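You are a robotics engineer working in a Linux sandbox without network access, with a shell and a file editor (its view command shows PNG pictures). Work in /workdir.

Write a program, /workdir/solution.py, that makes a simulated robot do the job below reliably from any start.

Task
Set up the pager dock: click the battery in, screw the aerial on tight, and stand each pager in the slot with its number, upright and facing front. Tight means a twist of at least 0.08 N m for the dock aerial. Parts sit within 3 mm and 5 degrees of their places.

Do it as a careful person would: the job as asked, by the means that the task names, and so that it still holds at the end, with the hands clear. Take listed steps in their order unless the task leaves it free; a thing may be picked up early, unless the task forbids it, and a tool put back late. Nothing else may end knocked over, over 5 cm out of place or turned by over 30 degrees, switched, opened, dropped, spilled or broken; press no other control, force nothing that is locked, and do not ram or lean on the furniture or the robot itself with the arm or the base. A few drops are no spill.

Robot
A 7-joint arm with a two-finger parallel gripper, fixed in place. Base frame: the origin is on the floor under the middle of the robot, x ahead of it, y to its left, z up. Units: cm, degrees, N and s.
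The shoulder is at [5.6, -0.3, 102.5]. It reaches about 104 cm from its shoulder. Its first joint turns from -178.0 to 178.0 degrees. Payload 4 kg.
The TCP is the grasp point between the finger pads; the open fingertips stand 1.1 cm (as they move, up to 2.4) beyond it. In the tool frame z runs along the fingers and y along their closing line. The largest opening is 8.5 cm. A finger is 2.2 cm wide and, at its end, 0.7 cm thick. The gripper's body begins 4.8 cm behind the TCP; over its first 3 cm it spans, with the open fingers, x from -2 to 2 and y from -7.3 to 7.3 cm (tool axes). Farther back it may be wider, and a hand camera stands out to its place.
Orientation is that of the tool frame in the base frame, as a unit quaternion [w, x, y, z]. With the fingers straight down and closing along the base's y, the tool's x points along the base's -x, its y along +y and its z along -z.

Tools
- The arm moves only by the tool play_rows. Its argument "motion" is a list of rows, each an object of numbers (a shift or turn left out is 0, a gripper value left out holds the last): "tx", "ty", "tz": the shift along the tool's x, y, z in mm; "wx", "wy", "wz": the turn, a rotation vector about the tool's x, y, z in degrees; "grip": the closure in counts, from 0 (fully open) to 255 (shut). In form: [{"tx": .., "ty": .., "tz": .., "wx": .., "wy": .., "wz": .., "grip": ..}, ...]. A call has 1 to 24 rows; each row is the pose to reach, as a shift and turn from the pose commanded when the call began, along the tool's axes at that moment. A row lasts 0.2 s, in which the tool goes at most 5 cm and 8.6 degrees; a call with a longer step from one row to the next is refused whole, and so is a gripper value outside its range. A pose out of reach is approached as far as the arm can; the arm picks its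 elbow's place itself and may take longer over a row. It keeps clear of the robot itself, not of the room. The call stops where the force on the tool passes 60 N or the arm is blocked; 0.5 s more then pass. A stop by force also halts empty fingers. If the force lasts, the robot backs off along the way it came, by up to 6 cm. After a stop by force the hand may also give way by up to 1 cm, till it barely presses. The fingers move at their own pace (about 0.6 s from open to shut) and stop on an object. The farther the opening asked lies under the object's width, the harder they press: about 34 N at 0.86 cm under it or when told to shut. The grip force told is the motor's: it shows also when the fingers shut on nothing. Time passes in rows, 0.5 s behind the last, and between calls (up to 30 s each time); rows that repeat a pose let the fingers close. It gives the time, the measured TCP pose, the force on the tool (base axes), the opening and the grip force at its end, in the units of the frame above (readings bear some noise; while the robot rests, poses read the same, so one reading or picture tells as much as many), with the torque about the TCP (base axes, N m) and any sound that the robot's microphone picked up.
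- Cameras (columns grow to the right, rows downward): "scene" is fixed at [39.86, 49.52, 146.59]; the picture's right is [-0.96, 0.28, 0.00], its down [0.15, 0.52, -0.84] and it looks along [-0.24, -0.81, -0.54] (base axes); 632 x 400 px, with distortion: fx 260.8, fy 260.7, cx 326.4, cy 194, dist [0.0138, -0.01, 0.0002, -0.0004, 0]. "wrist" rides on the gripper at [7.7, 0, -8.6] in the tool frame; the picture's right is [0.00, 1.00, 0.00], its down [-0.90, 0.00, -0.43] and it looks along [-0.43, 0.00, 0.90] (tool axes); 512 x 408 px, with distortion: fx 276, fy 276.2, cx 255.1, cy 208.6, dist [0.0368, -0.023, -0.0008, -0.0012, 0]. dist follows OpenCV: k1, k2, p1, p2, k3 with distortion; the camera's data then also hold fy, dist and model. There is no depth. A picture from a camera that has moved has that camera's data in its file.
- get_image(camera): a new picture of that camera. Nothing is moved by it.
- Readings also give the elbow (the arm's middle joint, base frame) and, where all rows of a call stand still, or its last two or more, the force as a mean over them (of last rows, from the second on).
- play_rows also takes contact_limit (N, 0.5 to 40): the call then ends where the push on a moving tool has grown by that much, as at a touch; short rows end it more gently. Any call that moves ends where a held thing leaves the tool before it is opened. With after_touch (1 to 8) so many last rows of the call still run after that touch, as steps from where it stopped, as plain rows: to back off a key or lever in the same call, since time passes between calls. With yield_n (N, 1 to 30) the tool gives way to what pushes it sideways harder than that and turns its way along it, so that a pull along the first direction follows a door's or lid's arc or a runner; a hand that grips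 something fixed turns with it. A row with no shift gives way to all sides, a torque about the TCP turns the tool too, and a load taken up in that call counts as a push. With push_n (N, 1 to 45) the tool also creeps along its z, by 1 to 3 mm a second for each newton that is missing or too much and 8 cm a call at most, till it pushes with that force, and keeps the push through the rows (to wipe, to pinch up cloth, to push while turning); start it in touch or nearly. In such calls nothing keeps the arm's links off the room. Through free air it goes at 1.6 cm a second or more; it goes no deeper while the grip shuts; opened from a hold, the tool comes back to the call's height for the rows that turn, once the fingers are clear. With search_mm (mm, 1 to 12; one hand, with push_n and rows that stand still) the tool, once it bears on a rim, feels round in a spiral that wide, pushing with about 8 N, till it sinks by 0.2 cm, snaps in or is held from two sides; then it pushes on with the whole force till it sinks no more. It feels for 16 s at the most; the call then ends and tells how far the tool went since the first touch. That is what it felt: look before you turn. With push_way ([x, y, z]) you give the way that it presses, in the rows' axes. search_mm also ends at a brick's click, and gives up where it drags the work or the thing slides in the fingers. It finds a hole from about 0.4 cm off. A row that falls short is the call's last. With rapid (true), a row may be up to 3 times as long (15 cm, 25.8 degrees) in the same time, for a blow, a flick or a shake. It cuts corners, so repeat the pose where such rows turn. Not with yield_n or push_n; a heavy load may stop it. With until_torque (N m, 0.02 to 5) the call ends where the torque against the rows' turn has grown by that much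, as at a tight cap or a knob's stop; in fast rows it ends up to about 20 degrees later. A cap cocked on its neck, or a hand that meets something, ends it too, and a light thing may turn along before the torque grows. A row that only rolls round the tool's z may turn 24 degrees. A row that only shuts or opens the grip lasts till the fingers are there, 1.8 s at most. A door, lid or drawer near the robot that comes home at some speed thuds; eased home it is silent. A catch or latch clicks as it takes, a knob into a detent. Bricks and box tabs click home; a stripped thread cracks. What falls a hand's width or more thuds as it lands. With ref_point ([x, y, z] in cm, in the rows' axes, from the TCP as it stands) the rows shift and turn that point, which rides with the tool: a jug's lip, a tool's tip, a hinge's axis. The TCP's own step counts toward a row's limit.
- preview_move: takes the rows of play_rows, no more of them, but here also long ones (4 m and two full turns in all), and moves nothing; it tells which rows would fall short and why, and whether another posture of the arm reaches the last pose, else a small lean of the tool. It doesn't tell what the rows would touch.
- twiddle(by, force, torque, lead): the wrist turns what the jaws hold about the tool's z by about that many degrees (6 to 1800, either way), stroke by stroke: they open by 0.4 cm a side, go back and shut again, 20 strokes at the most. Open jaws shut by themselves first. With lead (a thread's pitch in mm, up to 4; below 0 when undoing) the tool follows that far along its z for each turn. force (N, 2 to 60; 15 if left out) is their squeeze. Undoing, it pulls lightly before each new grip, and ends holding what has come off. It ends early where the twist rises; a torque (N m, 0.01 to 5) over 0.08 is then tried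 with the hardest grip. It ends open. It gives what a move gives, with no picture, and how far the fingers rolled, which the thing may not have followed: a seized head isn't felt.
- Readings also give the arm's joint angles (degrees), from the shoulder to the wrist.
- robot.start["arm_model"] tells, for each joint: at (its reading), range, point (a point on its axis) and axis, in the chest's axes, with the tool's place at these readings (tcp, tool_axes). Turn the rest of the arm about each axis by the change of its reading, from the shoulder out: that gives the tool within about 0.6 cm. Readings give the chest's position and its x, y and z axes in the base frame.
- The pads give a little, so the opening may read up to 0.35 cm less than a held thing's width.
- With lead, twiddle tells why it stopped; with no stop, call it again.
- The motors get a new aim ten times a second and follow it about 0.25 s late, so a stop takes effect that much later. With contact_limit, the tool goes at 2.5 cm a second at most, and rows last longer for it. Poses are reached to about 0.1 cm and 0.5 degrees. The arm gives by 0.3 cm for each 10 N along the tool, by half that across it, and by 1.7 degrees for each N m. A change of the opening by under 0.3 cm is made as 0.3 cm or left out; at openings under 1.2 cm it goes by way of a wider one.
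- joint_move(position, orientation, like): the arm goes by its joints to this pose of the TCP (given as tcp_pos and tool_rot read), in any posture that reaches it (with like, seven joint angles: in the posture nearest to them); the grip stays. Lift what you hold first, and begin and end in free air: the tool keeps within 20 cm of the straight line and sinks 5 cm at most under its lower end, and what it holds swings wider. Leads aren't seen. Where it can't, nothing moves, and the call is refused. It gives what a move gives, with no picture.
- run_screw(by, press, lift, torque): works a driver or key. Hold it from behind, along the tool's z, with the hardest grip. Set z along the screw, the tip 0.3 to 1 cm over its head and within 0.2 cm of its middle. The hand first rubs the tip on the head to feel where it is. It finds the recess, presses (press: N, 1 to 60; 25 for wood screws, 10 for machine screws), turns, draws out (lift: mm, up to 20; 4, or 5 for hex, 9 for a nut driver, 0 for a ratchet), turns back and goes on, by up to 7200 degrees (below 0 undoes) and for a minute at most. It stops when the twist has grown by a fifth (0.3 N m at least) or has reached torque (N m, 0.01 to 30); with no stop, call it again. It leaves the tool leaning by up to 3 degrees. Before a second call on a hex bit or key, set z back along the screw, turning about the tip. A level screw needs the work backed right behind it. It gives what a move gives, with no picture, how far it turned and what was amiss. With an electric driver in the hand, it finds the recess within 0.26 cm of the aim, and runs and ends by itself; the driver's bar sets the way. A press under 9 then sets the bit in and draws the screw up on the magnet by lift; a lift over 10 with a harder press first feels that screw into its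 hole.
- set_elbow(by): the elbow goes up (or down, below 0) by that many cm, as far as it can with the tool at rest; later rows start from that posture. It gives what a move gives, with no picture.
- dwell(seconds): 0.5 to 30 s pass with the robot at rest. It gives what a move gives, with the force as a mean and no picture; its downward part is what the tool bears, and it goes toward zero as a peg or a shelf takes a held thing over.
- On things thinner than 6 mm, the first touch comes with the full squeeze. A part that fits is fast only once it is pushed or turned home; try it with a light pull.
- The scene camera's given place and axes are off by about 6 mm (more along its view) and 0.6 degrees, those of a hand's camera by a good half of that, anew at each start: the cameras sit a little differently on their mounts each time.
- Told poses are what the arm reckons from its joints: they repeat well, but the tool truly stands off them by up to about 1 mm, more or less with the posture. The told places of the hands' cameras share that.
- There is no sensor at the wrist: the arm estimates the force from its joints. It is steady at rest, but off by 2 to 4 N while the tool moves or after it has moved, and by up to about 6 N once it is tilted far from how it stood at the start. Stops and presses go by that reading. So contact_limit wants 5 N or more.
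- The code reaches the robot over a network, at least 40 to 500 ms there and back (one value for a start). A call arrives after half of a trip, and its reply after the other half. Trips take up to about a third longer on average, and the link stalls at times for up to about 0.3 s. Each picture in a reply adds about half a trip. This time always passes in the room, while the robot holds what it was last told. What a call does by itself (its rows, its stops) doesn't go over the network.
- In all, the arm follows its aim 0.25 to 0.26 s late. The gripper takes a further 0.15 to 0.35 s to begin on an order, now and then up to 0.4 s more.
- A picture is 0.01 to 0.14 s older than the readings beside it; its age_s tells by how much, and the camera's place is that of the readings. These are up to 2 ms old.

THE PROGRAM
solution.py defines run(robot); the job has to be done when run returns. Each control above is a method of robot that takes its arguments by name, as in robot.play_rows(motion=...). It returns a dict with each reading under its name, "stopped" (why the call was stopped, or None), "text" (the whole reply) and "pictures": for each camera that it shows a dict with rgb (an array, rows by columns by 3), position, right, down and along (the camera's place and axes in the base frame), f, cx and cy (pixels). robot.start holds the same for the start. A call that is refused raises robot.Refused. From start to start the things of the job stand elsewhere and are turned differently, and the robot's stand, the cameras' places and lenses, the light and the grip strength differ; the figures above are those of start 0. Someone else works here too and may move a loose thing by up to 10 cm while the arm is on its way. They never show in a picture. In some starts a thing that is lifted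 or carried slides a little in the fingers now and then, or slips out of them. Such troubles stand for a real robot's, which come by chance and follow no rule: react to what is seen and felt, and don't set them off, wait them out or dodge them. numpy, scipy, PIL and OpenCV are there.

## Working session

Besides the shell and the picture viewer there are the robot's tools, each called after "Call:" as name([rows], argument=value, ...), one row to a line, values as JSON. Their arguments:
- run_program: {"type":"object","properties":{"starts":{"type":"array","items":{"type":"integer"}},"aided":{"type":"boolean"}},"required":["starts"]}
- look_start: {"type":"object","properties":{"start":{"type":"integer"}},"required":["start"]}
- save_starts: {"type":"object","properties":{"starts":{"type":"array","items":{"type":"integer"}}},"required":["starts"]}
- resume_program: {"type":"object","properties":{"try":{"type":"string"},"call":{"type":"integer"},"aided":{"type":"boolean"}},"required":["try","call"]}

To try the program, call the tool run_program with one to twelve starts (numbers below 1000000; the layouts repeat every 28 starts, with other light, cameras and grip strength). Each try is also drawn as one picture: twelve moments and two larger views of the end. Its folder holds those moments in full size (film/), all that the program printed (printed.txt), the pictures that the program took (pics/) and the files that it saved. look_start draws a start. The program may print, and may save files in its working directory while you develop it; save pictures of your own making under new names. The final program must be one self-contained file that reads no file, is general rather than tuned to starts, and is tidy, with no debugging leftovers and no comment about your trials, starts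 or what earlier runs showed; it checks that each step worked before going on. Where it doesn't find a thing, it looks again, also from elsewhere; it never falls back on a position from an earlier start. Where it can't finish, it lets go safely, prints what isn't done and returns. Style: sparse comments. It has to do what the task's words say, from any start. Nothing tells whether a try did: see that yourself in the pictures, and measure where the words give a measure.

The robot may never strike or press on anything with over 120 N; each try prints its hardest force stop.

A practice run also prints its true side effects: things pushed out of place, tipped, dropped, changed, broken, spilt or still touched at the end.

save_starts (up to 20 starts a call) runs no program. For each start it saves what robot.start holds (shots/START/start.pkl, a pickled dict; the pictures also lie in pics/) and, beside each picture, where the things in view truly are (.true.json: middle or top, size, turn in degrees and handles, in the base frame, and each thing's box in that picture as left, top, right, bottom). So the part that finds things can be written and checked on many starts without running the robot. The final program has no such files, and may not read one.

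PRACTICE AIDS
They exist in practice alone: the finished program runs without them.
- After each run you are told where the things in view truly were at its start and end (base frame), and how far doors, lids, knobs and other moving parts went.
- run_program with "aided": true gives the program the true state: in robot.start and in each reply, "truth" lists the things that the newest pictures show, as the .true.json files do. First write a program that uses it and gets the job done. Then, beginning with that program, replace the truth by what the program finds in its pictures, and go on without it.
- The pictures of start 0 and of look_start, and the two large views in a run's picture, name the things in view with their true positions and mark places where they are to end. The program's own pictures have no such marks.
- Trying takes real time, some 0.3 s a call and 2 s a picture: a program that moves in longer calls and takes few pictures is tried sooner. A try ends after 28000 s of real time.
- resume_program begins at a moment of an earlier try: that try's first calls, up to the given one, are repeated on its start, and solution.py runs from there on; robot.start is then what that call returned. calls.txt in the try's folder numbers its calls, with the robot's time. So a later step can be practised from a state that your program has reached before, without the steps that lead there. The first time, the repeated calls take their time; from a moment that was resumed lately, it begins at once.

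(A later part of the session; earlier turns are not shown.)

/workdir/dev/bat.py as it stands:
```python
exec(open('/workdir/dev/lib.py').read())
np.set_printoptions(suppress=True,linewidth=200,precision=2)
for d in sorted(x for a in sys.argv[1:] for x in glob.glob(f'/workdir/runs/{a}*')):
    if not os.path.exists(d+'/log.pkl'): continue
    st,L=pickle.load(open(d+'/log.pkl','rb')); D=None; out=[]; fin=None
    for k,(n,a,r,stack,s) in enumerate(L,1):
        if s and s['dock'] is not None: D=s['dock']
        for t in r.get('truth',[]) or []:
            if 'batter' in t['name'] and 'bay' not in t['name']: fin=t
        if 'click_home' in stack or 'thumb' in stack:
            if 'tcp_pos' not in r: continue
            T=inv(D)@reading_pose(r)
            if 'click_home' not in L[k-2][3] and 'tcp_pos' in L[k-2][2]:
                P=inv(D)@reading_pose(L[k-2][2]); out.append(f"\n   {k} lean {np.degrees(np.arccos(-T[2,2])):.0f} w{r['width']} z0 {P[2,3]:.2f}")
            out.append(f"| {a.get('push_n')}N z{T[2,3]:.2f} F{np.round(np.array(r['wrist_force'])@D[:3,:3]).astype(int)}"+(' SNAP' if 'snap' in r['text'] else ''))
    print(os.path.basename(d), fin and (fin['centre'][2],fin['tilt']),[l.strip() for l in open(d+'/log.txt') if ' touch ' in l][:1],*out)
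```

```bash
cd /workdir; ls; ls dev src; wc -l src/*.py solution.py; cat dev/mk.sh; cat dev/chk.py
```

```text
dev
pics
runs
shots
solution.py
src
start0
tab.py
dev:
arm0.py
base0.py
bat.py
batfit.py
batonly.py
bv.py
cal.pkl
cal2.pkl
cam.py
chk.py
clutter.pkl
clutter2.pkl
collect.py
dockchk.py
dockchk2.py
drops.py
ed.py
faces.pkl
fitdock.py
fitfing.py
holds.py
holdset.py
hv.py
kin.py
letters.py
lib.py
mk.sh
mont.py
plan_all.py
show.py
sing.py
src_017
src_018
src_020
src_022
stands.py
state.py
t.py
tail.py
tw.py
x1.py
x2.py
x3.py
x4.py
x5.py

src:
a_geom.py
b_arm.py
c_view.py
d_parts.py
e_find.py
f_robot.py
g_world.py
h_job.py
   140 src/a_geom.py
   108 src/b_arm.py
   170 src/c_view.py
   169 src/d_parts.py
   356 src/e_find.py
   118 src/f_robot.py
   309 src/g_world.py
   597 src/h_job.py
  1995 solution.py
  3962 total
#!/bin/sh
cd /workdir; cat src/[a-z]_*.py "$@" > solution.py; python -m py_compile solution.py && rm -rf __pycache__
import pickle,glob,sys,re,os,numpy as np
for d in sorted(x for a in sys.argv[1:] for x in glob.glob(f'/workdir/runs/{a}*')):
    if not os.path.exists(d+'/log.pkl'): print(d,'no log'); continue
    st,L=pickle.load(open(d+'/log.pkl','rb')); print('==',os.path.basename(d),len(L))
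    for k,(n,a,r,stack,s) in enumerate(L,1):
        if 'refused' in r: print(' ',k,n,'REFUSED',r['refused'][:110]); continue
        for l in r['text'].split('\n'):
            if 'leant' in l or (l.startswith('stopped') and 'as much as was asked' not in l) or (l.startswith('heard') and 'snap' not in l): print(' ',k,'/'.join(stack[-4:]),l[:130])
    out=[]
    for l in open(d+'/log.txt'):
        w=l.split()
        if len(w)<2: continue
        if w[1] in('TROUBLE','heard','twists','stray','DROP','located') or w[1:3]==['hold','blind']: print(' ',l.strip()[:200])
        elif w[1]=='move': out.append((w[3] if w[2]=='pager' else w[2][0])+('' if 'True' in l else '~'))
        elif w[1]=='touch': out[-1]+='.'
    print(' ',*out)
```

```bash
cd /workdir; cat src/h_job.py
```

```text
# ---------------------------------------------------------------- moving about and looking

CAMERA_DOWN = turn(x=180)  # looking down, the picture's top towards +y


class Scout:
    def __init__(self, robot):
        self.arm = Arm(robot)
        self.world = World(self.arm.T[2, 3] - 3)
        self.plan = Planner(self.world, self.arm.kin)
        self.goal, self.held, self.hold = None, None, None  # hold: the tool's pose in the held part's frame

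    def room(self, poses):
        load = None if self.held is None else apply(inv(self.hold), self.held.points)
        room = self.world.room(poses, self.arm.width, self.held, load=load)
        if self.world.table is not None:
            points = hand_points(round(self.arm.width, 1))[0] if load is None else load
            room = np.minimum(room, apply(np.reshape(poses, (-1, 4, 4)), points)[..., 2].min(1) - self.world.table)
        return room

    def clear(self, A, B, least):
        return self.room([A] + route_poses([A, B], 1.0, 3.0)).min() >= least

    def lifts(self, target, heights):
        """Pairs of poses above the tool and the target, with a free way up and down."""
        start = self.arm.T
        low, ends = min(start[2, 3], target[2, 3]), np.minimum(self.room([start, target]), 0)
        for h in heights if ends[1] > -0.3 else ():
            A, B = [raised(T, max(0, low + h - T[2, 3])) for T in (start, target)]
            if not (self.clear(start, A, ends[0] - 0.4) and self.clear(B, target, ends[1] - 0.1)):
                return
            yield A, B

    def follow(self, *route):
        if all(within(self.arm.aim, T, 0.03, 0.3) for T in route):
            return True
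        if not self.arm.glide(*route) and self.arm.reply["stopped"]:
            raise Trouble("the arm was stopped on its way")
        return within(self.arm.T, route[-1], 0.6, 3)

    def travel(self, target, *onward):
        """Goes to the target over whatever is in the way, in a posture that serves the onward poses too."""
        ways = (self.by_joints, self.by_rows) if self.held is None else (self.by_rows, self.by_joints)
        return (any(way(least, target, *onward) for least in (1.7, 0.6) for way in ways)
                or (bool(onward) and self.travel(target, *onward[:len(onward) // 2])))

    def reach(self, target, *onward):
        """Travels to the target, if need be by way of an open place."""
        if self.travel(target, *onward):
            return True
        spots = apply(self.world.dock, list(itertools.product((0, -8, 8), (-16, -8), (14, 20))))
        for like in (self.arm.T, target):
            poses = np.array([pose(like[:3, :3], p) for p in spots])
            cost = np.where(self.room(poses) > 2.5, self.plan.strain(poses), np.inf)
            if any(self.travel(poses[i]) for i in np.argsort(cost)[:4] if cost[i] < 6) and self.travel(target, *onward):
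                return True
        return False

    def by_rows(self, least, target, *onward):
        arm = self.arm
        for A, B in self.lifts(target, (0, 2, 4, 7, 10, 14, 19, 25, 32)):
            bend = arm.kin.bend(arm.kin.postures(route_poses([arm.T, A, B, target], 1.5, 4))[0])
            if self.clear(A, B, least) and (least < 1 or bend.min() > min(6, bend[0] - 1, bend[-1] - 1)):
                return arm.reaches([A, B, target, *onward]) and self.follow(A, B, target)
        return False

    def by_joints(self, least, target, *onward):
        for A, B in self.lifts(target, (0, 4, 8, 12, 17, 24, 32)):
            posture = self.posture(least, A, B, target, *onward) if self.room([A, B]).min() > 1.3 * least else None
            if posture is not None:
                self.follow(A)
                if self.swings(self.arm.q, posture, least) and self.arm.swing_to(B, posture):
                    return self.follow(target)
                if self.arm.reply["stopped"]:
                    raise Trouble("the arm was stopped on its way")
        return False

    def posture(self, least, start, *poses):
        """Joint angles for the first of the poses that lead on well to the others, or None."""
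        arm = self.arm
        q, cost = arm.kin.postures(np.array(poses))
        total = cost[-1]
        for k in reversed(range(len(poses) - 1)):
            total = cost[k] + (total + np.abs(q[k][:, None] - q[k + 1]).max(-1) / 60).min(1)
        total = total + np.abs(q[0] - arm.q).max(1) / 200
        now = arm.kin.near(start, arm.q)
        return next((q[0, i] for i in np.argsort(total)[:8] if total[i] < total.min() + 1.5 and self.swings(now, q[0, i], least)), None)

    def swings(self, q, goal, least):
        """Whether the joints can go straight from one posture to the other."""
        poses, links = self.arm.kin.links(np.linspace(q, goal, 8 + int(np.abs(goal - q).max() / 2.5)))
        way = poses[:, :3, 3]
        stray = cKDTree(np.linspace(way[0], way[-1], 30)).query(way)[0].max()
        sink = way[[0, -1], 2].min() - way[:, 2].min()
        return stray < 18 and sink < 4.5 and self.room(poses).min() > least and self.world.distance(links[:, 4:]).min() > 6

    def look_at(self, spot, distance, side=0, tilt=10, rolls=(0, 180, 90, -90)):
        """A picture of the spot from about that distance and side of the dock, or None."""
        arm, facing = self.arm, heading(self.world.dock[:3, 0])
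        options = np.array(list(itertools.product((0, 4, 9, 15), (0, 25, -25, 55, -55), (0, -12, 12, -25), rolls)))
        poses = np.array([shift(*spot) @ turn(z=facing + side + a) @ turn(x=tilt + b) @ shift(z=distance + d) @ turn(z=roll)
                          @ turn(x=-10) @ CAMERA_DOWN @ inv(arm.lens) for d, a, b, roll in options])
        cost = np.abs(options) @ [1 / 4, 1 / 30, 1 / 15, 0] + [apart(arm.T, T)[1] / 90 for T in poses] + self.plan.strain(poses)
        order = np.argsort(cost)[:min(80, np.isfinite(cost).sum())]
        for T in poses[order][self.room(poses[order]) > 2][:4] if len(order) else ():
            if self.travel(T):
                return arm.look()
        return None

    def find_dock(self):
        arm, world = self.arm, self.world
        seen = [T[:3, 3] for T, _ in find_pagers(View(arm.robot.start["pictures"]["wrist"]))]
        bearing = heading((np.mean(seen, 0) if seen else arm.T[:3, 3]) - arm.kin.shoulder)
        height = max(arm.T[2, 3] + 4, np.median(seen, 0)[2] + 35) if seen else arm.T[2, 3] + 13
        for side, lean in itertools.product((0, -25, 25, -55, 55, -90, 90), (35, 20)):
            T = shift(*arm.kin.shoulder[:2], height) @ turn(z=bearing + side - 90) @ shift(y=42) @ turn(x=lean) @ HAND_DOWN
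            if not self.travel(T):
                continue
            view = arm.look()
            seen += [T[:3, 3] for T, _ in find_pagers(view)]
            dock = find_dock(view, np.median(seen, 0)[2] - 0.75) if seen else None
            if dock is not None:
                world.dock, world.table = dock, dock[2, 3]
                return view
        raise Trouble("the dock isn't to be seen")

    def sweep(self):
        """Pairs of pictures, a step apart, of the table all round the dock, from high above."""
        pairs = []
        stations = ((-20, 0), (-3, 0), (5, 25), (12, 0))
        for x, tilt in stations[::1 if apply(inv(self.world.dock), self.arm.T[:3, 3])[0] < -4 else -1]:
            T = self.world.dock @ shift(x, -7, 43) @ turn(x=tilt) @ CAMERA_DOWN @ inv(self.arm.lens)
            if self.travel(T):
                first = self.arm.look()
                if self.arm.glide(self.arm.T @ shift(y=4.5)):
                    pairs.append((first, self.arm.look()))
        if not pairs:
            raise Trouble("the hand can't get above the dock")
        return pairs

    def recalibrate(self, views):
        arm, world = self.arm, self.world
        lying = [p.T for p in world.pagers.values() if p.T is not None and p.T[2, 2] > 0.9999]
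        mount, dock, share = calibrate(views, world.dock, lying, arm.mount)
        if share < 0.4:
            raise Trouble("the pictures of the dock don't agree")
        for part in world.parts:
            part.T = None if part.T is None else raised(part.T, dock[2, 3] - world.table)
        arm.mount, world.dock, world.table = mount, dock, dock[2, 3]
        for view in views:
            view.cam, view.pagers = view.told @ mount, None

    def survey(self):
        world = self.world
        views = [self.find_dock()]
        pairs = self.sweep()
        views += [view for pair in pairs for view in pair]
        self.recalibrate(views)
        self.identify(views)
        self.map_room(pairs)
        middle = apply(world.dock, (0, -3, 3))
        close = [self.look_at(middle, 25, side, tilt, [roll]) for side, tilt, roll in ((40, 15, 0), (-40, 15, 0), (0, 20, 180))]
        views += [view for view in close if view]
        self.recalibrate(views)
        self.identify(views)
        self.search(world.parts, apply(world.dock, (0, -17, 0)))
        self.map_room(pairs)

    def map_room(self, pairs):
        world = self.world
        world.map_room(sum(pairs, ()), np.concatenate([standing_points(a, b, world.table, world.boxes()) for a, b in pairs]))

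    def identify(self, views):
        """Gives their poses to the loose pagers whose labels show, and to the parts that are missing."""
        world, groups = self.world, []
        for view in views:
            view.pagers = find_pagers(view, world.table) if view.pagers is None else view.pagers
            for T, digits in view.pagers:
                group = next((g for g in groups if apart(g[0][0], T)[0] < 2), None)
                if group is None:
                    groups.append(group := [])
                group.append((T, digits, view))
        groups = [g for g in groups if len(g) > 1 or g[0][0][2, 2] > 0.9999]
        scores = np.reshape([np.mean([f[1] for f in g], 0) for g in groups], (-1, 8))
        for i, n in zip(*linear_sum_assignment(-scores)):
            part, T = world.pagers[n + 1], max((f[0] for f in groups[i]), key=lambda T: T[2, 2])
            if not part.seated and scores[i, n] > max(0.8, scores[i].max() - 0.05):
                part.T = refine([f[2] for f in groups[i]], PAGER_FACE, T, FLAT if T[2, 2] > 0.9999 else FREE)[0]
        for part, finder in ((world.battery, find_battery), (world.aerial, find_aerial)):
            if part.T is None:
                part.T = finder(views, world)

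    def search(self, parts, near):
        """Looks round a spot, and then all round the dock, until the parts are found."""
        world, views = self.world, []
        near = np.r_[near[:2], world.table]
        stations = [(near, 0, 12), (near, 60, 28), (near, -60, 28), (near, 160, 25)]
        for tilt, side in ((15, 0), (30, 40)):
            spots = apply(world.dock, [(x, y, 0) for x in (-26, -9, 9, 20) for y in (-16, 2)])
            stations += [(p, side * np.sign(x), tilt) for p, x in zip(spots, apply(inv(world.dock), spots)[:, 0])]
        for spot, side, tilt in stations:
            if all(p.T is not None for p in parts):
                return
            view = self.look_at(spot, 29, side, tilt)
            if view is None:
                continue
            views.append(view)
            if len(views) > 1:
                self.identify(views[-3:])
            missing = [p for p in parts if p.T is None]
            seeing = [w for w in views if w.sees(spot[None])[0]][-5:]
            for part in missing if len(seeing) > 2 else ():
                if part.number is None or sum(p.number is not None for p in missing) == 1:
                    part.T = find_stray(seeing, part, world, spot)

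    def fit_dock(self, view, guess):
        """Fits the dock, as it stands with its parts in it, from a guess."""
        if self.held is not None:
            self.held.T = view.tool @ inv(self.hold)
        move, parts = guess @ inv(self.world.dock), [p for p in self.world.parts if p.T is not None]
        others = [b for p in parts for b in placed(move @ p.T if p.seated else p.T, p.boxes)]
        return refine([view], DOCK, guess, FLAT, (8, 5, 3, 2, 2), others)

    def refit_dock(self, view):
        world = self.world
        T, share = self.fit_dock(view, world.dock)
        if share < 0.5:
            guesses, fits = [find_dock(view, world.table, 0.3)], [(T, share + 0.1)]
            for P, digits in find_pagers(view):
                slot = shift(*P[:2, 3], world.table) @ turn(z=heading(P[:3, 0]))
                guesses.append(slot @ inv(shift(*SLOTS[digits.argmax() + 1])) if P[2, 1] > 0.9 else None)
            T, share = max(fits + [self.fit_dock(view, G) for G in guesses if G is not None], key=lambda f: f[1])
        log("dock", np.round(offset(world.dock, T)[[0, 1, 5]], 2), round(share, 2))
        if share < 0.45:
            return False
        T = between(world.dock, T, np.clip(np.dot(apart(world.dock, T), (1, 0.2)) / 0.4, 0.4, 1))
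        for part in world.parts:
            if part.seated:
                part.T = T @ inv(world.dock) @ part.T
        world.dock = T
        return True

    def dock_views(self, spot):
        """Pictures of a spot on the dock from several sides; the dock is refitted to each."""
        for distance, side, tilt in ((25, 0, 27), (25, 45, 30), (37, 0, 24), (25, -45, 30), (25, 0, 10)):
            view = self.look_at(apply(self.world.dock, spot), distance, side, tilt)
            if view is not None and self.refit_dock(view):
                yield view

    def check_dock(self):
        if next(self.dock_views(4 * UP), None) is None:
            raise Trouble("the dock isn't to be seen")

    def inspect(self, part):
        """Gives how far the part stands above its seat; None if it isn't there."""
        world = self.world
        for view in self.dock_views(part.seats[0][:3, 3] * [0.5, 0.5, 0] + 4 * UP):
            S = world.dock @ part.seats[0]
            T, share = max((refine([view], part.shape, raised(S, h), (0.1, 0.1, 0.5, 2, 2, 0), (6, 4, 2, 2), world.dark(part))
                            for h in np.arange(-0.2, part.lead + 0.3, 0.6)), key=lambda f: f[1])
            log("seat", part.name, np.round(offset(pose(world.dock[:3, :3], S[:3, 3]), pose(T[:3, :3] @ part.seats[0][:3, :3].T, T[:3, 3])), 2), round(share, 2))
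            height, named = T[2, 3] - S[2, 3], part.number in (None, read_digit(view, T).argmax() + 1)
            if share > 0.8 and named and height > -0.7 and within(raised(S, height), T, 0.35, 5):
                return height
        return None

    def locate(self, part, near):
        """Finds out whether the part is in its seat, and where it is if not."""
        was, part.T, part.seated = part.T, None, False
        by_seat = np.linalg.norm((near - apply(self.world.dock, part.seats[0][:3, 3]))[:2]) < 5
        height = self.inspect(part) if by_seat else None
        S = self.world.dock @ part.seats[0]
        if height is None:
            self.search([part], near)
        else:
            part.T = raised(S, height)
        if part.T is not None:
            part.seated = part.T[2, 3] < S[2, 3] + 0.28 and within(S, part.T, 0.35 if height is None else 1, 5)
            part.sure = was is not None and within(was, part.T, 0.5, 5)


# ---------------------------------------------------------------- the job

HOPS = [(0, 0), (0, 0), (0, 0.13), (0, -0.13), (0.12, 0), (-0.12, 0), (0, 0.26), (0, -0.26),
        (0.18, 0.18), (-0.18, -0.18), (0.18, -0.18), (-0.18, 0.18), (0, 0)]
PRESSES = (13, 20, 27, 35, 43)


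def log(*a):
    LOG.append(" ".join(str(x) for x in a))


LOG = []


class Job(Scout):
    def __init__(self, robot):
        super().__init__(robot)
        self.width, self.source, self.unloaded, self.clicked = None, None, None, False

    def sight(self, part):
        """Refits the part below the open fingers."""
        view, spins = self.arm.look(), part is self.world.aerial and part.T[2, 2] > 0.9
        T, share = refine([view], part.shape, part.T, (1, 1, 0, 0, 0, 0 if spins else 5), (8, 5, 3, 2), self.world.dark(part))
        log("sight", np.round(offset(part.T, T)[[0, 1, 5]], 2), round(share, 2))
        if share > (0.55 if part.T[2, 2] > 0.9 else 0.4):
            part.T = T
        elif not part.sure:
            raise Trouble(f"the {part.name} isn't where it was")

    def reach_for(self, part, T, width, *onward):
        """Brings the open fingers above the tool pose T."""
        opening = self.plan.opening(part, T, width)
        if self.arm.width > opening + 0.3:
            self.arm.grip(opening)
        if not self.reach(raised(T, HOVER), T, *onward):
            raise Trouble(f"no way to the {part.name}")
        if self.arm.width < opening - 0.2:
            self.arm.grip(opening)

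    def come_down(self, T):
        arm = self.arm
        if not arm.lower(T, 8, 0.25):
            if arm.T[2, 3] > T[2, 3] + 0.3:
                raise Trouble("the fingers met something")
            arm.rise(0.2)

    def pick(self, part, grasp, S):
        arm = self.arm
        T, place = part.T @ grasp.G, S @ grasp.G
        self.goal = T
        self.reach_for(part, T, grasp.width, raised(T, 4), raised(place, 6), place)
        for h in (2.2, 0):
            self.sight(part)
            if self.world.room([part.T @ grasp.G], arm.width, part)[0] < -0.15:
                raise Trouble(f"the {part.name} lies too close to something")
            self.come_down(raised(part.T @ grasp.G, h))
        arm.grip(0)
        self.held, self.hold, self.width, self.source = part, inv(part.T) @ arm.T, grasp.width, arm.T
        part.sure = False
        self.check_grip()
        arm.rise(3.5)
        self.check_hold()

    def check_grip(self):
        if abs(self.arm.width - self.width) > 0.5:
            raise Trouble(f"the {self.held.name} isn't in the fingers")

    def check_hold(self):
        """Sees how the part lies in the fingers; tells whether it has slid. The aerial, dark on dark, goes by feel."""
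        self.check_grip()
        view, part = self.arm.look(), self.held
        if part is self.world.aerial:
            return False
        was, dark = view.tool @ inv(self.hold), self.world.dark(part)
        shape, turning = shape_for(part.shape, view, was), np.ones(6)
        if part.number and abs(unit(apply(inv(was), view.eye))[2]) < GRAZING:
            shape, turning[4] = Shape(shape.marks, solids=shape.solids), 0.1
        if len(shape.visible(view, was, dark)[0]) < 14:
            log("hold blind")
            return False
        falling = view.tool @ turn(y=np.degrees(np.arctan2(-view.tool[2, 0], -view.tool[2, 2])))
        tight, loose = (0.07, 0.05, 0.2, 0.5, 1, 0.5), (0.15, 0.05, 0.3, 0.5, 4, 0.5)
        steps = [np.eye(6)[k] * s * (0.5, 0, 0.5, 0, 8)[k] for k, s in ((0, 0), *itertools.product((0, 2, 4), (-1, 1)))]
        grid = [(x, 0, z, 0, a, 0) for x, z, a in itertools.product(*[np.linspace(-r, r, 5) for r in (1.4, 1.4, 30)])]
        T, best = was, 0.45
        for starts, slack, enough, lead in ((steps[:1], tight, 0.96, 0), (steps, loose, 0.6, 0.06), (grid, loose, 0, 0.25)):
            fits = [refine([view], shape, view.tool @ nudge(v) @ inv(self.hold), slack * turning, (7, 4, 2, 2), dark, falling, 1.0)
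                    for v in starts * turning]
            found = max(fits, key=lambda f: f[1] - 0.03 * np.dot(apart(was, f[0]), (1, 0.1)))
            T, best = found if found[1] > best + lead else (T, best)
            if best > enough:
                break
        moved = np.linalg.norm(view.project(apply(T, part.points)) - view.project(apply(was, part.points)), axis=1)
        slid = np.percentile(moved, 75) > 2.2 or not within(was, T, 0.25, 1.5)
        log("hold", np.round(offset(was, T), 2), round(best, 2), round(np.percentile(moved, 75), 1))
        if slid:
            self.hold = inv(T) @ view.tool
        return slid

    def height(self, S):
        self.check_grip()
        return (self.arm.T @ inv(self.hold) - S)[2, 3]

    def let_go(self, T):
        part, self.held = self.held, None
        self.arm.grip(self.plan.opening(part, self.arm.T, self.width))
        part.T = T
        self.arm.rise(HOVER)

    def carry(self, S, height):
        """Brings the held part that far above the pose S."""
        self.goal = S @ self.hold
        if not self.reach(raised(S @ self.hold, height + 2), S @ self.hold):
            raise Trouble(f"no way to the place for the {self.held.name}")
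        self.check_hold()

    def line_up(self, S, height):
        if self.world.room([S @ self.hold], self.width + SPARES[-1], self.held)[0] < -0.25:
            raise Trouble(f"the {self.held.name} has slid too far in the fingers")
        self.arm.settle(raised(S @ self.hold, height))

    def put_down(self, S):
        self.carry(S, 1.5)
        self.line_up(S, 1.5)
        self.arm.lower(raised(S @ self.hold, -0.2))
        if self.height(S) > 0.4:
            self.check_hold()
            if self.height(S) > 1.0:
                raise Trouble(f"something is in the way of the {self.held.name}")
        self.let_go(S)

    def drag(self, part):
        arm, (start, end) = self.arm, self.plan.drag(part)
        part.drags += 1
        arm.grip(0)
        if not self.reach(raised(start, HOVER), start, end):
            raise Trouble(f"no way to the {part.name}")
        arm.lower(raised(start, -1.0), 6)
        arm.glide(end @ inv(start) @ arm.aim, step=0.3, push_n=8, push_way=(-arm.aim[2, :3]).tolist())
        self.withdraw()
        self.locate(part, end[:3, 3])

    def fetch(self, part):
        """Takes the part so that it can go into its seat, and gives that seat."""
        for regrasps in range(7):
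            if part.T is None:
                break
            move = self.plan.next_move(part, regrasps)
            if move is None:
                self.drag(part)
                continue
            log("move", part.name, move.final, np.round(move.grasp.G[:3, 2:].T, 1).tolist())
            self.pick(part, move.grasp, self.world.dock @ move.to if move.final else move.to)
            if move.final:
                return move.to
            self.put_down(move.to)
        raise Trouble(f"couldn't get hold of the {part.name} the right way")

    def insert(self, part, push, stride=1.0):
        """Feels for the seat in small hops until the push tells that the part is in; then lets it go."""
        seat = self.fetch(part)
        above, touches = part.lead + 1.0, []
        self.carry(self.world.dock @ seat, above)
        if self.fit_dock(self.arm.view, self.world.dock)[1] < 0.35:
            self.check_dock()
            self.carry(self.world.dock @ seat, above)
        S = self.world.dock @ seat
        for hop in HOPS:
            aim = self.world.dock @ shift(*np.multiply(hop, stride)) @ seat
            for _ in range(3):
                slid = bool(touches) and self.check_hold()
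                self.line_up(aim, above)
                if not slid:
                    break
            self.unloaded = self.arm.force
            self.arm.lower(raised(aim @ self.hold, -0.2), step=0.13)
            touches.append(self.height(S))
            log("touch", hop, round(self.height(S), 2))
            if touches[-1] > part.lead + 1.5:
                raise Trouble(f"something is in the way of the {part.name}")
            if push(S, touches):
                log("in", round(self.height(S), 2))
                part.seated = True
                return self.let_go(S)
            above = max(part.lead, *touches) + 0.55
            self.arm.rise(above - self.height(S))
        raise Trouble(f"the {part.name} doesn't go into its place")

    def click_home(self, S, touches):
        snaps = self.arm.snaps
        self.arm.press(PRESSES, self.unloaded)
        self.clicked = self.arm.snaps > snaps
        return self.clicked or self.height(S) < max(0.1, touches[-1] - 0.4)

    def thumb(self, part):
        """Presses the battery down with the shut fingertips."""
        arm, T = self.arm, self.plan.poke(part)
        self.goal = T
        arm.grip(0)
        if not self.reach(raised(T, 3), T):
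            raise Trouble(f"no way to the {part.name}")
        unloaded, snaps = arm.force, arm.snaps
        arm.lower(raised(T, -0.6))
        arm.press(PRESSES, unloaded)
        self.clicked = self.clicked or arm.snaps > snaps
        self.withdraw()
        self.locate(part, part.T[:3, 3])

    def rest_on_stud(self, S, touches):
        return touches[-1] < max(0.22, max(touches) - 0.25)

    def slide_home(self, S, touches):
        for _ in range(3):
            if 0.2 < self.height(S) < self.held.lead - 0.3:
                self.arm.lower(raised(self.arm.aim, -self.height(S) - 0.15), 9, 0.13)
        return self.height(S) < self.held.lead - 0.8

    def tighten(self, part):
        """Turns the aerial stroke by stroke, until it is home and the fingers slip on it."""
        arm, poses, twists = self.arm, self.plan.stroke(part), []
        self.goal = poses[0]
        self.reach_for(part, poses[0], 2.2, *poses)
        self.come_down(poses[0])
        depth = THREAD[0] - THREAD[1]
        for turns in np.arange(0, depth / PITCH + 3, (len(poses) - 1) / 24):
            stroke = [raised(T, -min(PITCH * turns, depth)) for T in poses]
            arm.steer(*stroke[:None if turns else 1][::-1])
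            arm.steer(width=0)
            if abs(arm.width - 2.2) > 0.3:
                raise Trouble("the aerial isn't in the fingers")
            for i in range(1, len(stroke), 2):
                arm.steer(*stroke[i:i + 2])
                twists.append(arm.reply["torque"][2])
                if "heard" in arm.reply["text"]:
                    log("heard", turns, arm.reply["text"])
            arm.steer(width=3.2)
            if turns > depth / PITCH + 0.2 and np.mean(twists[-6:]) > np.median(twists) + TIGHT * 1.5:
                break
        else:
            if np.mean(twists[-18:]) < np.median(twists) + TIGHT:
                raise Trouble("the aerial isn't tight yet")
        log("twists", np.round(np.mean(np.reshape(twists, (-1, len(stroke) // 2)), 1), 2))
        arm.rise(HOVER + 1)
        self.locate(part, part.T[:3, 3])
        if not part.seated or part.T[2, 3] > self.world.table + THREAD[1] + depth / 2:
            raise Trouble("the aerial hasn't gone down its thread")

    def fit_part(self, part):
        world = self.world
        if not part.seated:
            ways = {world.battery: (self.click_home,), world.aerial: (self.rest_on_stud, 1.6)}
            self.insert(part, *ways.get(part, (self.slide_home,)))
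            self.locate(part, part.T[:3, 3])
        if part.seated and part is world.battery and not self.clicked:
            self.thumb(part)
        if part.seated and part is world.aerial:
            self.tighten(part)
        part.done = part.seated

    def withdraw(self):
        """Puts back what is held, and lifts the hand clear; tells whether something was lost on the way."""
        arm, lost = self.arm, False
        if self.held is not None:
            arm.grip(0)
            lost = arm.width < 0.4
            if not lost:
                with contextlib.suppress(Trouble):
                    within(arm.T, self.source, 1, 5) or self.reach(raised(self.source, 3), self.source)
                arm.lower(raised(arm.aim, min(0, self.source[2, 3] - arm.T[2, 3]) - 0.2))
                self.width = arm.width
                self.let_go(arm.T @ inv(self.hold))
        elif arm.width > 0.4 and arm.reply["gripper_force"] > 5:
            arm.grip(arm.width + 1)
        self.held = None
        if self.world.table is not None and arm.T[2, 3] < self.world.table + 16:
            arm.rise(self.world.table + 17 - arm.T[2, 3])
        arm.grip(FULL_OPEN)
        return lost

    def place(self, part):
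        near = apply(self.world.dock, part.seats[0][:3, 3]) if part.T is None else None
        for _ in range(7):
            try:
                if near is not None:
                    self.check_dock()
                    self.locate(part, near)
                if part.T is None or part.done:
                    return
                near = None
                self.fit_part(part)
            except Trouble as trouble:
                print(f"Trouble: {trouble}.")
                log("TROUBLE", trouble)
                here, lost = self.arm.T, self.withdraw()
                near = (here if lost or part.T is None else part.T)[:3, 3]
                part.failed += [] if lost or self.goal is None else [self.goal]
                if isinstance(trouble, Cramped):
                    return

    def work(self):
        world = self.world
        self.survey()
        for part in 2 * ([world.battery, world.aerial] + [world.pagers[n] for n in (4, 8, 3, 7, 2, 6, 1, 5)]):
            self.place(part)
        self.travel(raised(self.arm.T, 8))


def run(robot):
    job = Job(robot)
    try:
        job.work()
    except (Trouble, robot.Refused) as trouble:
        print(f"Stopped: {trouble}.")
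    job.withdraw()
    missing = [p.name for p in job.world.parts if not p.done]
    print(f"Not done: {', '.join(missing)}." if missing else "The dock is set up.")
```

```bash
cd /workdir; ulimit -v 2800000; ls runs | tail -12; timeout 300 python dev/chk.py 022; timeout 200 python dev/bat.py 022
```

```text
020_start5
020_start9
021_start21
021_start22
021_start3
021_start9
022_start11
022_start12
022_start13
022_start22
022_start26
022_start27
== 022_start11 517
  18 joint_move REFUSED it found no way there; nothing moved
  253 fetch/pick/rise/glide stopped in row 4: the held thing left the tool; the commanded pose is now the measured one
  369 <genexpr>/by_rows/follow/glide stopped in row 6: the held thing left the tool; the commanded pose is now the measured one
  414 fetch/pick/rise/glide stopped in row 4: the held thing left the tool; the commanded pose is now the measured one
  425 joint_move REFUSED it found no way there; nothing moved
  427 joint_move REFUSED it found no way there; nothing moved
  429 joint_move REFUSED it found no way there; nothing moved
  431 joint_move REFUSED it found no way there; nothing moved
  433 joint_move REFUSED it found no way there; nothing moved
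  435 joint_move REFUSED it found no way there; nothing moved
  437 joint_move REFUSED it found no way there; nothing moved
  200 twists [-0.03 -0.08 -0.06 -0.06 -0.08  0.04  0.04  0.03 -0.03 -0.07 -0.03 -0.03 -0.03 -0.16 -0.05  0.04  0.25  0.24]
  253 TROUBLE the pager 3 isn't in the fingers
  369 TROUBLE the arm was stopped on its way
  414 TROUBLE the pager 1 isn't in the fingers
  b. a. 4. 8. 3 3. 7. 2~ 2. 6~ 6 6. 1~ 1~ 1. 5~ 5.
== 022_start12 473
  192 twists [-0.03 -0.11 -0.04 -0.04 -0.02 -0.05 -0.09 -0.12 -0.08 -0.05 -0.12  0.03 -0.12 -0.03 -0.04  0.03  0.12  0.16]
  b. a. 4. 8. 3~ 3. 7~ 7. 2~ 2. 6~ 6. 1~ 1. 5~ 5.
== 022_start13 471
  40 fetch/pick/rise/glide stopped in row 4: the held thing left the tool; the commanded pose is now the measured one
  40 TROUBLE the battery isn't in the fingers
  228 twists [0.15 0.15 0.14 0.17 0.14 0.16 0.16 0.15 0.12 0.11 0.14 0.15 0.1  0.12 0.13 0.36 0.51 0.52]
  b~ b~ b. a. 4. 8. 3. 7. 2~ 2. 6~ 6. 1~ 1. 5~ 5.
== 022_start22 428
  230 joint_move REFUSED it found no way there; nothing moved
  194 twists [0.08 0.12 0.17 0.2  0.12 0.08 0.07 0.08 0.06 0.08 0.14 0.21 0.04 0.25 0.13 0.21 0.38 0.54]
  b. a. 4. 8. 3. 7. 2~ 2. 6~ 6. 1. 5~ 5.
== 022_start26 464
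  335 <genexpr>/by_rows/follow/glide heard: thud
  335 <genexpr>/by_rows/follow/glide stopped in row 7: the held thing left the tool; the commanded pose is now the measured one
  222 twists [-0.06 -0.13 -0.06 -0.06 -0.07 -0.17 -0.07 -0.11 -0.03 -0.11 -0.06 -0.12  0.01  0.03 -0.04 -0.01  0.18  0.14]
  335 TROUBLE the arm was stopped on its way
  b. a~ a~ a. 4. 8. 3. 7. 2~ 2 2. 6~ 6. 1. 5~ 5.
== 022_start27 418
  191 twists [-0.09 -0.09 -0.17 -0.03 -0.16 -0.13 -0.07 -0.13 -0.07 -0.12 -0.09 -0.12 -0.11 -0.09 -0.1   0.11  0.3   0.37]
  b. a. 4. 8. 3. 7. 2~ 2. 6. 1~ 1. 5~ 5.
022_start11 (94.2, 0) ['57 touch (0, 0) 0.58'] 
   58 lean 0 w5.47 z0 5.74 | 13N z5.63 F[ 3 -2 12] | 20N z5.10 F[ 1 -5 18] SNAP | 3N z5.10 F[ 2 -1  3]
022_start12 (94.2, 0) ['51 touch (0, 0) 0.49'] 
   52 lean 12 w3.47 z0 6.06 | 13N z5.62 F[-1 -7 12] SNAP | 3N z5.62 F[-2 -5  2]
022_start13 (94.2, 0) ['85 touch (0, 0) 0.54'] 
   86 lean 22 w3.48 z0 6.20 | 13N z6.00 F[ 2 -6 11] | 20N z5.68 F[ 2 -4 20] SNAP | 3N z5.68 F[ 2 -4  2]
022_start22 (94.2, 0) ['53 touch (0, 0) 0.55'] 
   54 lean 22 w5.47 z0 5.94 | 13N z5.39 F[ 1 -5  9] SNAP | 3N z5.39 F[1 0 3]
022_start26 (94.2, 0) ['47 touch (0, 0) 0.54'] 
   48 lean 12 w5.49 z0 5.92 | 13N z5.72 F[-1 -4 11] | 20N z5.35 F[ 1 -6 18] SNAP | 3N z5.37 F[ 0 -1  2]
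022_start27 (94.2, 0) ['47 touch (0, 0) 0.6'] 
   48 lean 22 w5.49 z0 6.01 | 13N z5.84 F[-2 -4 10] | 20N z5.38 F[-1 -5 20] SNAP | 3N z5.39 F[-1 -1  4]
```

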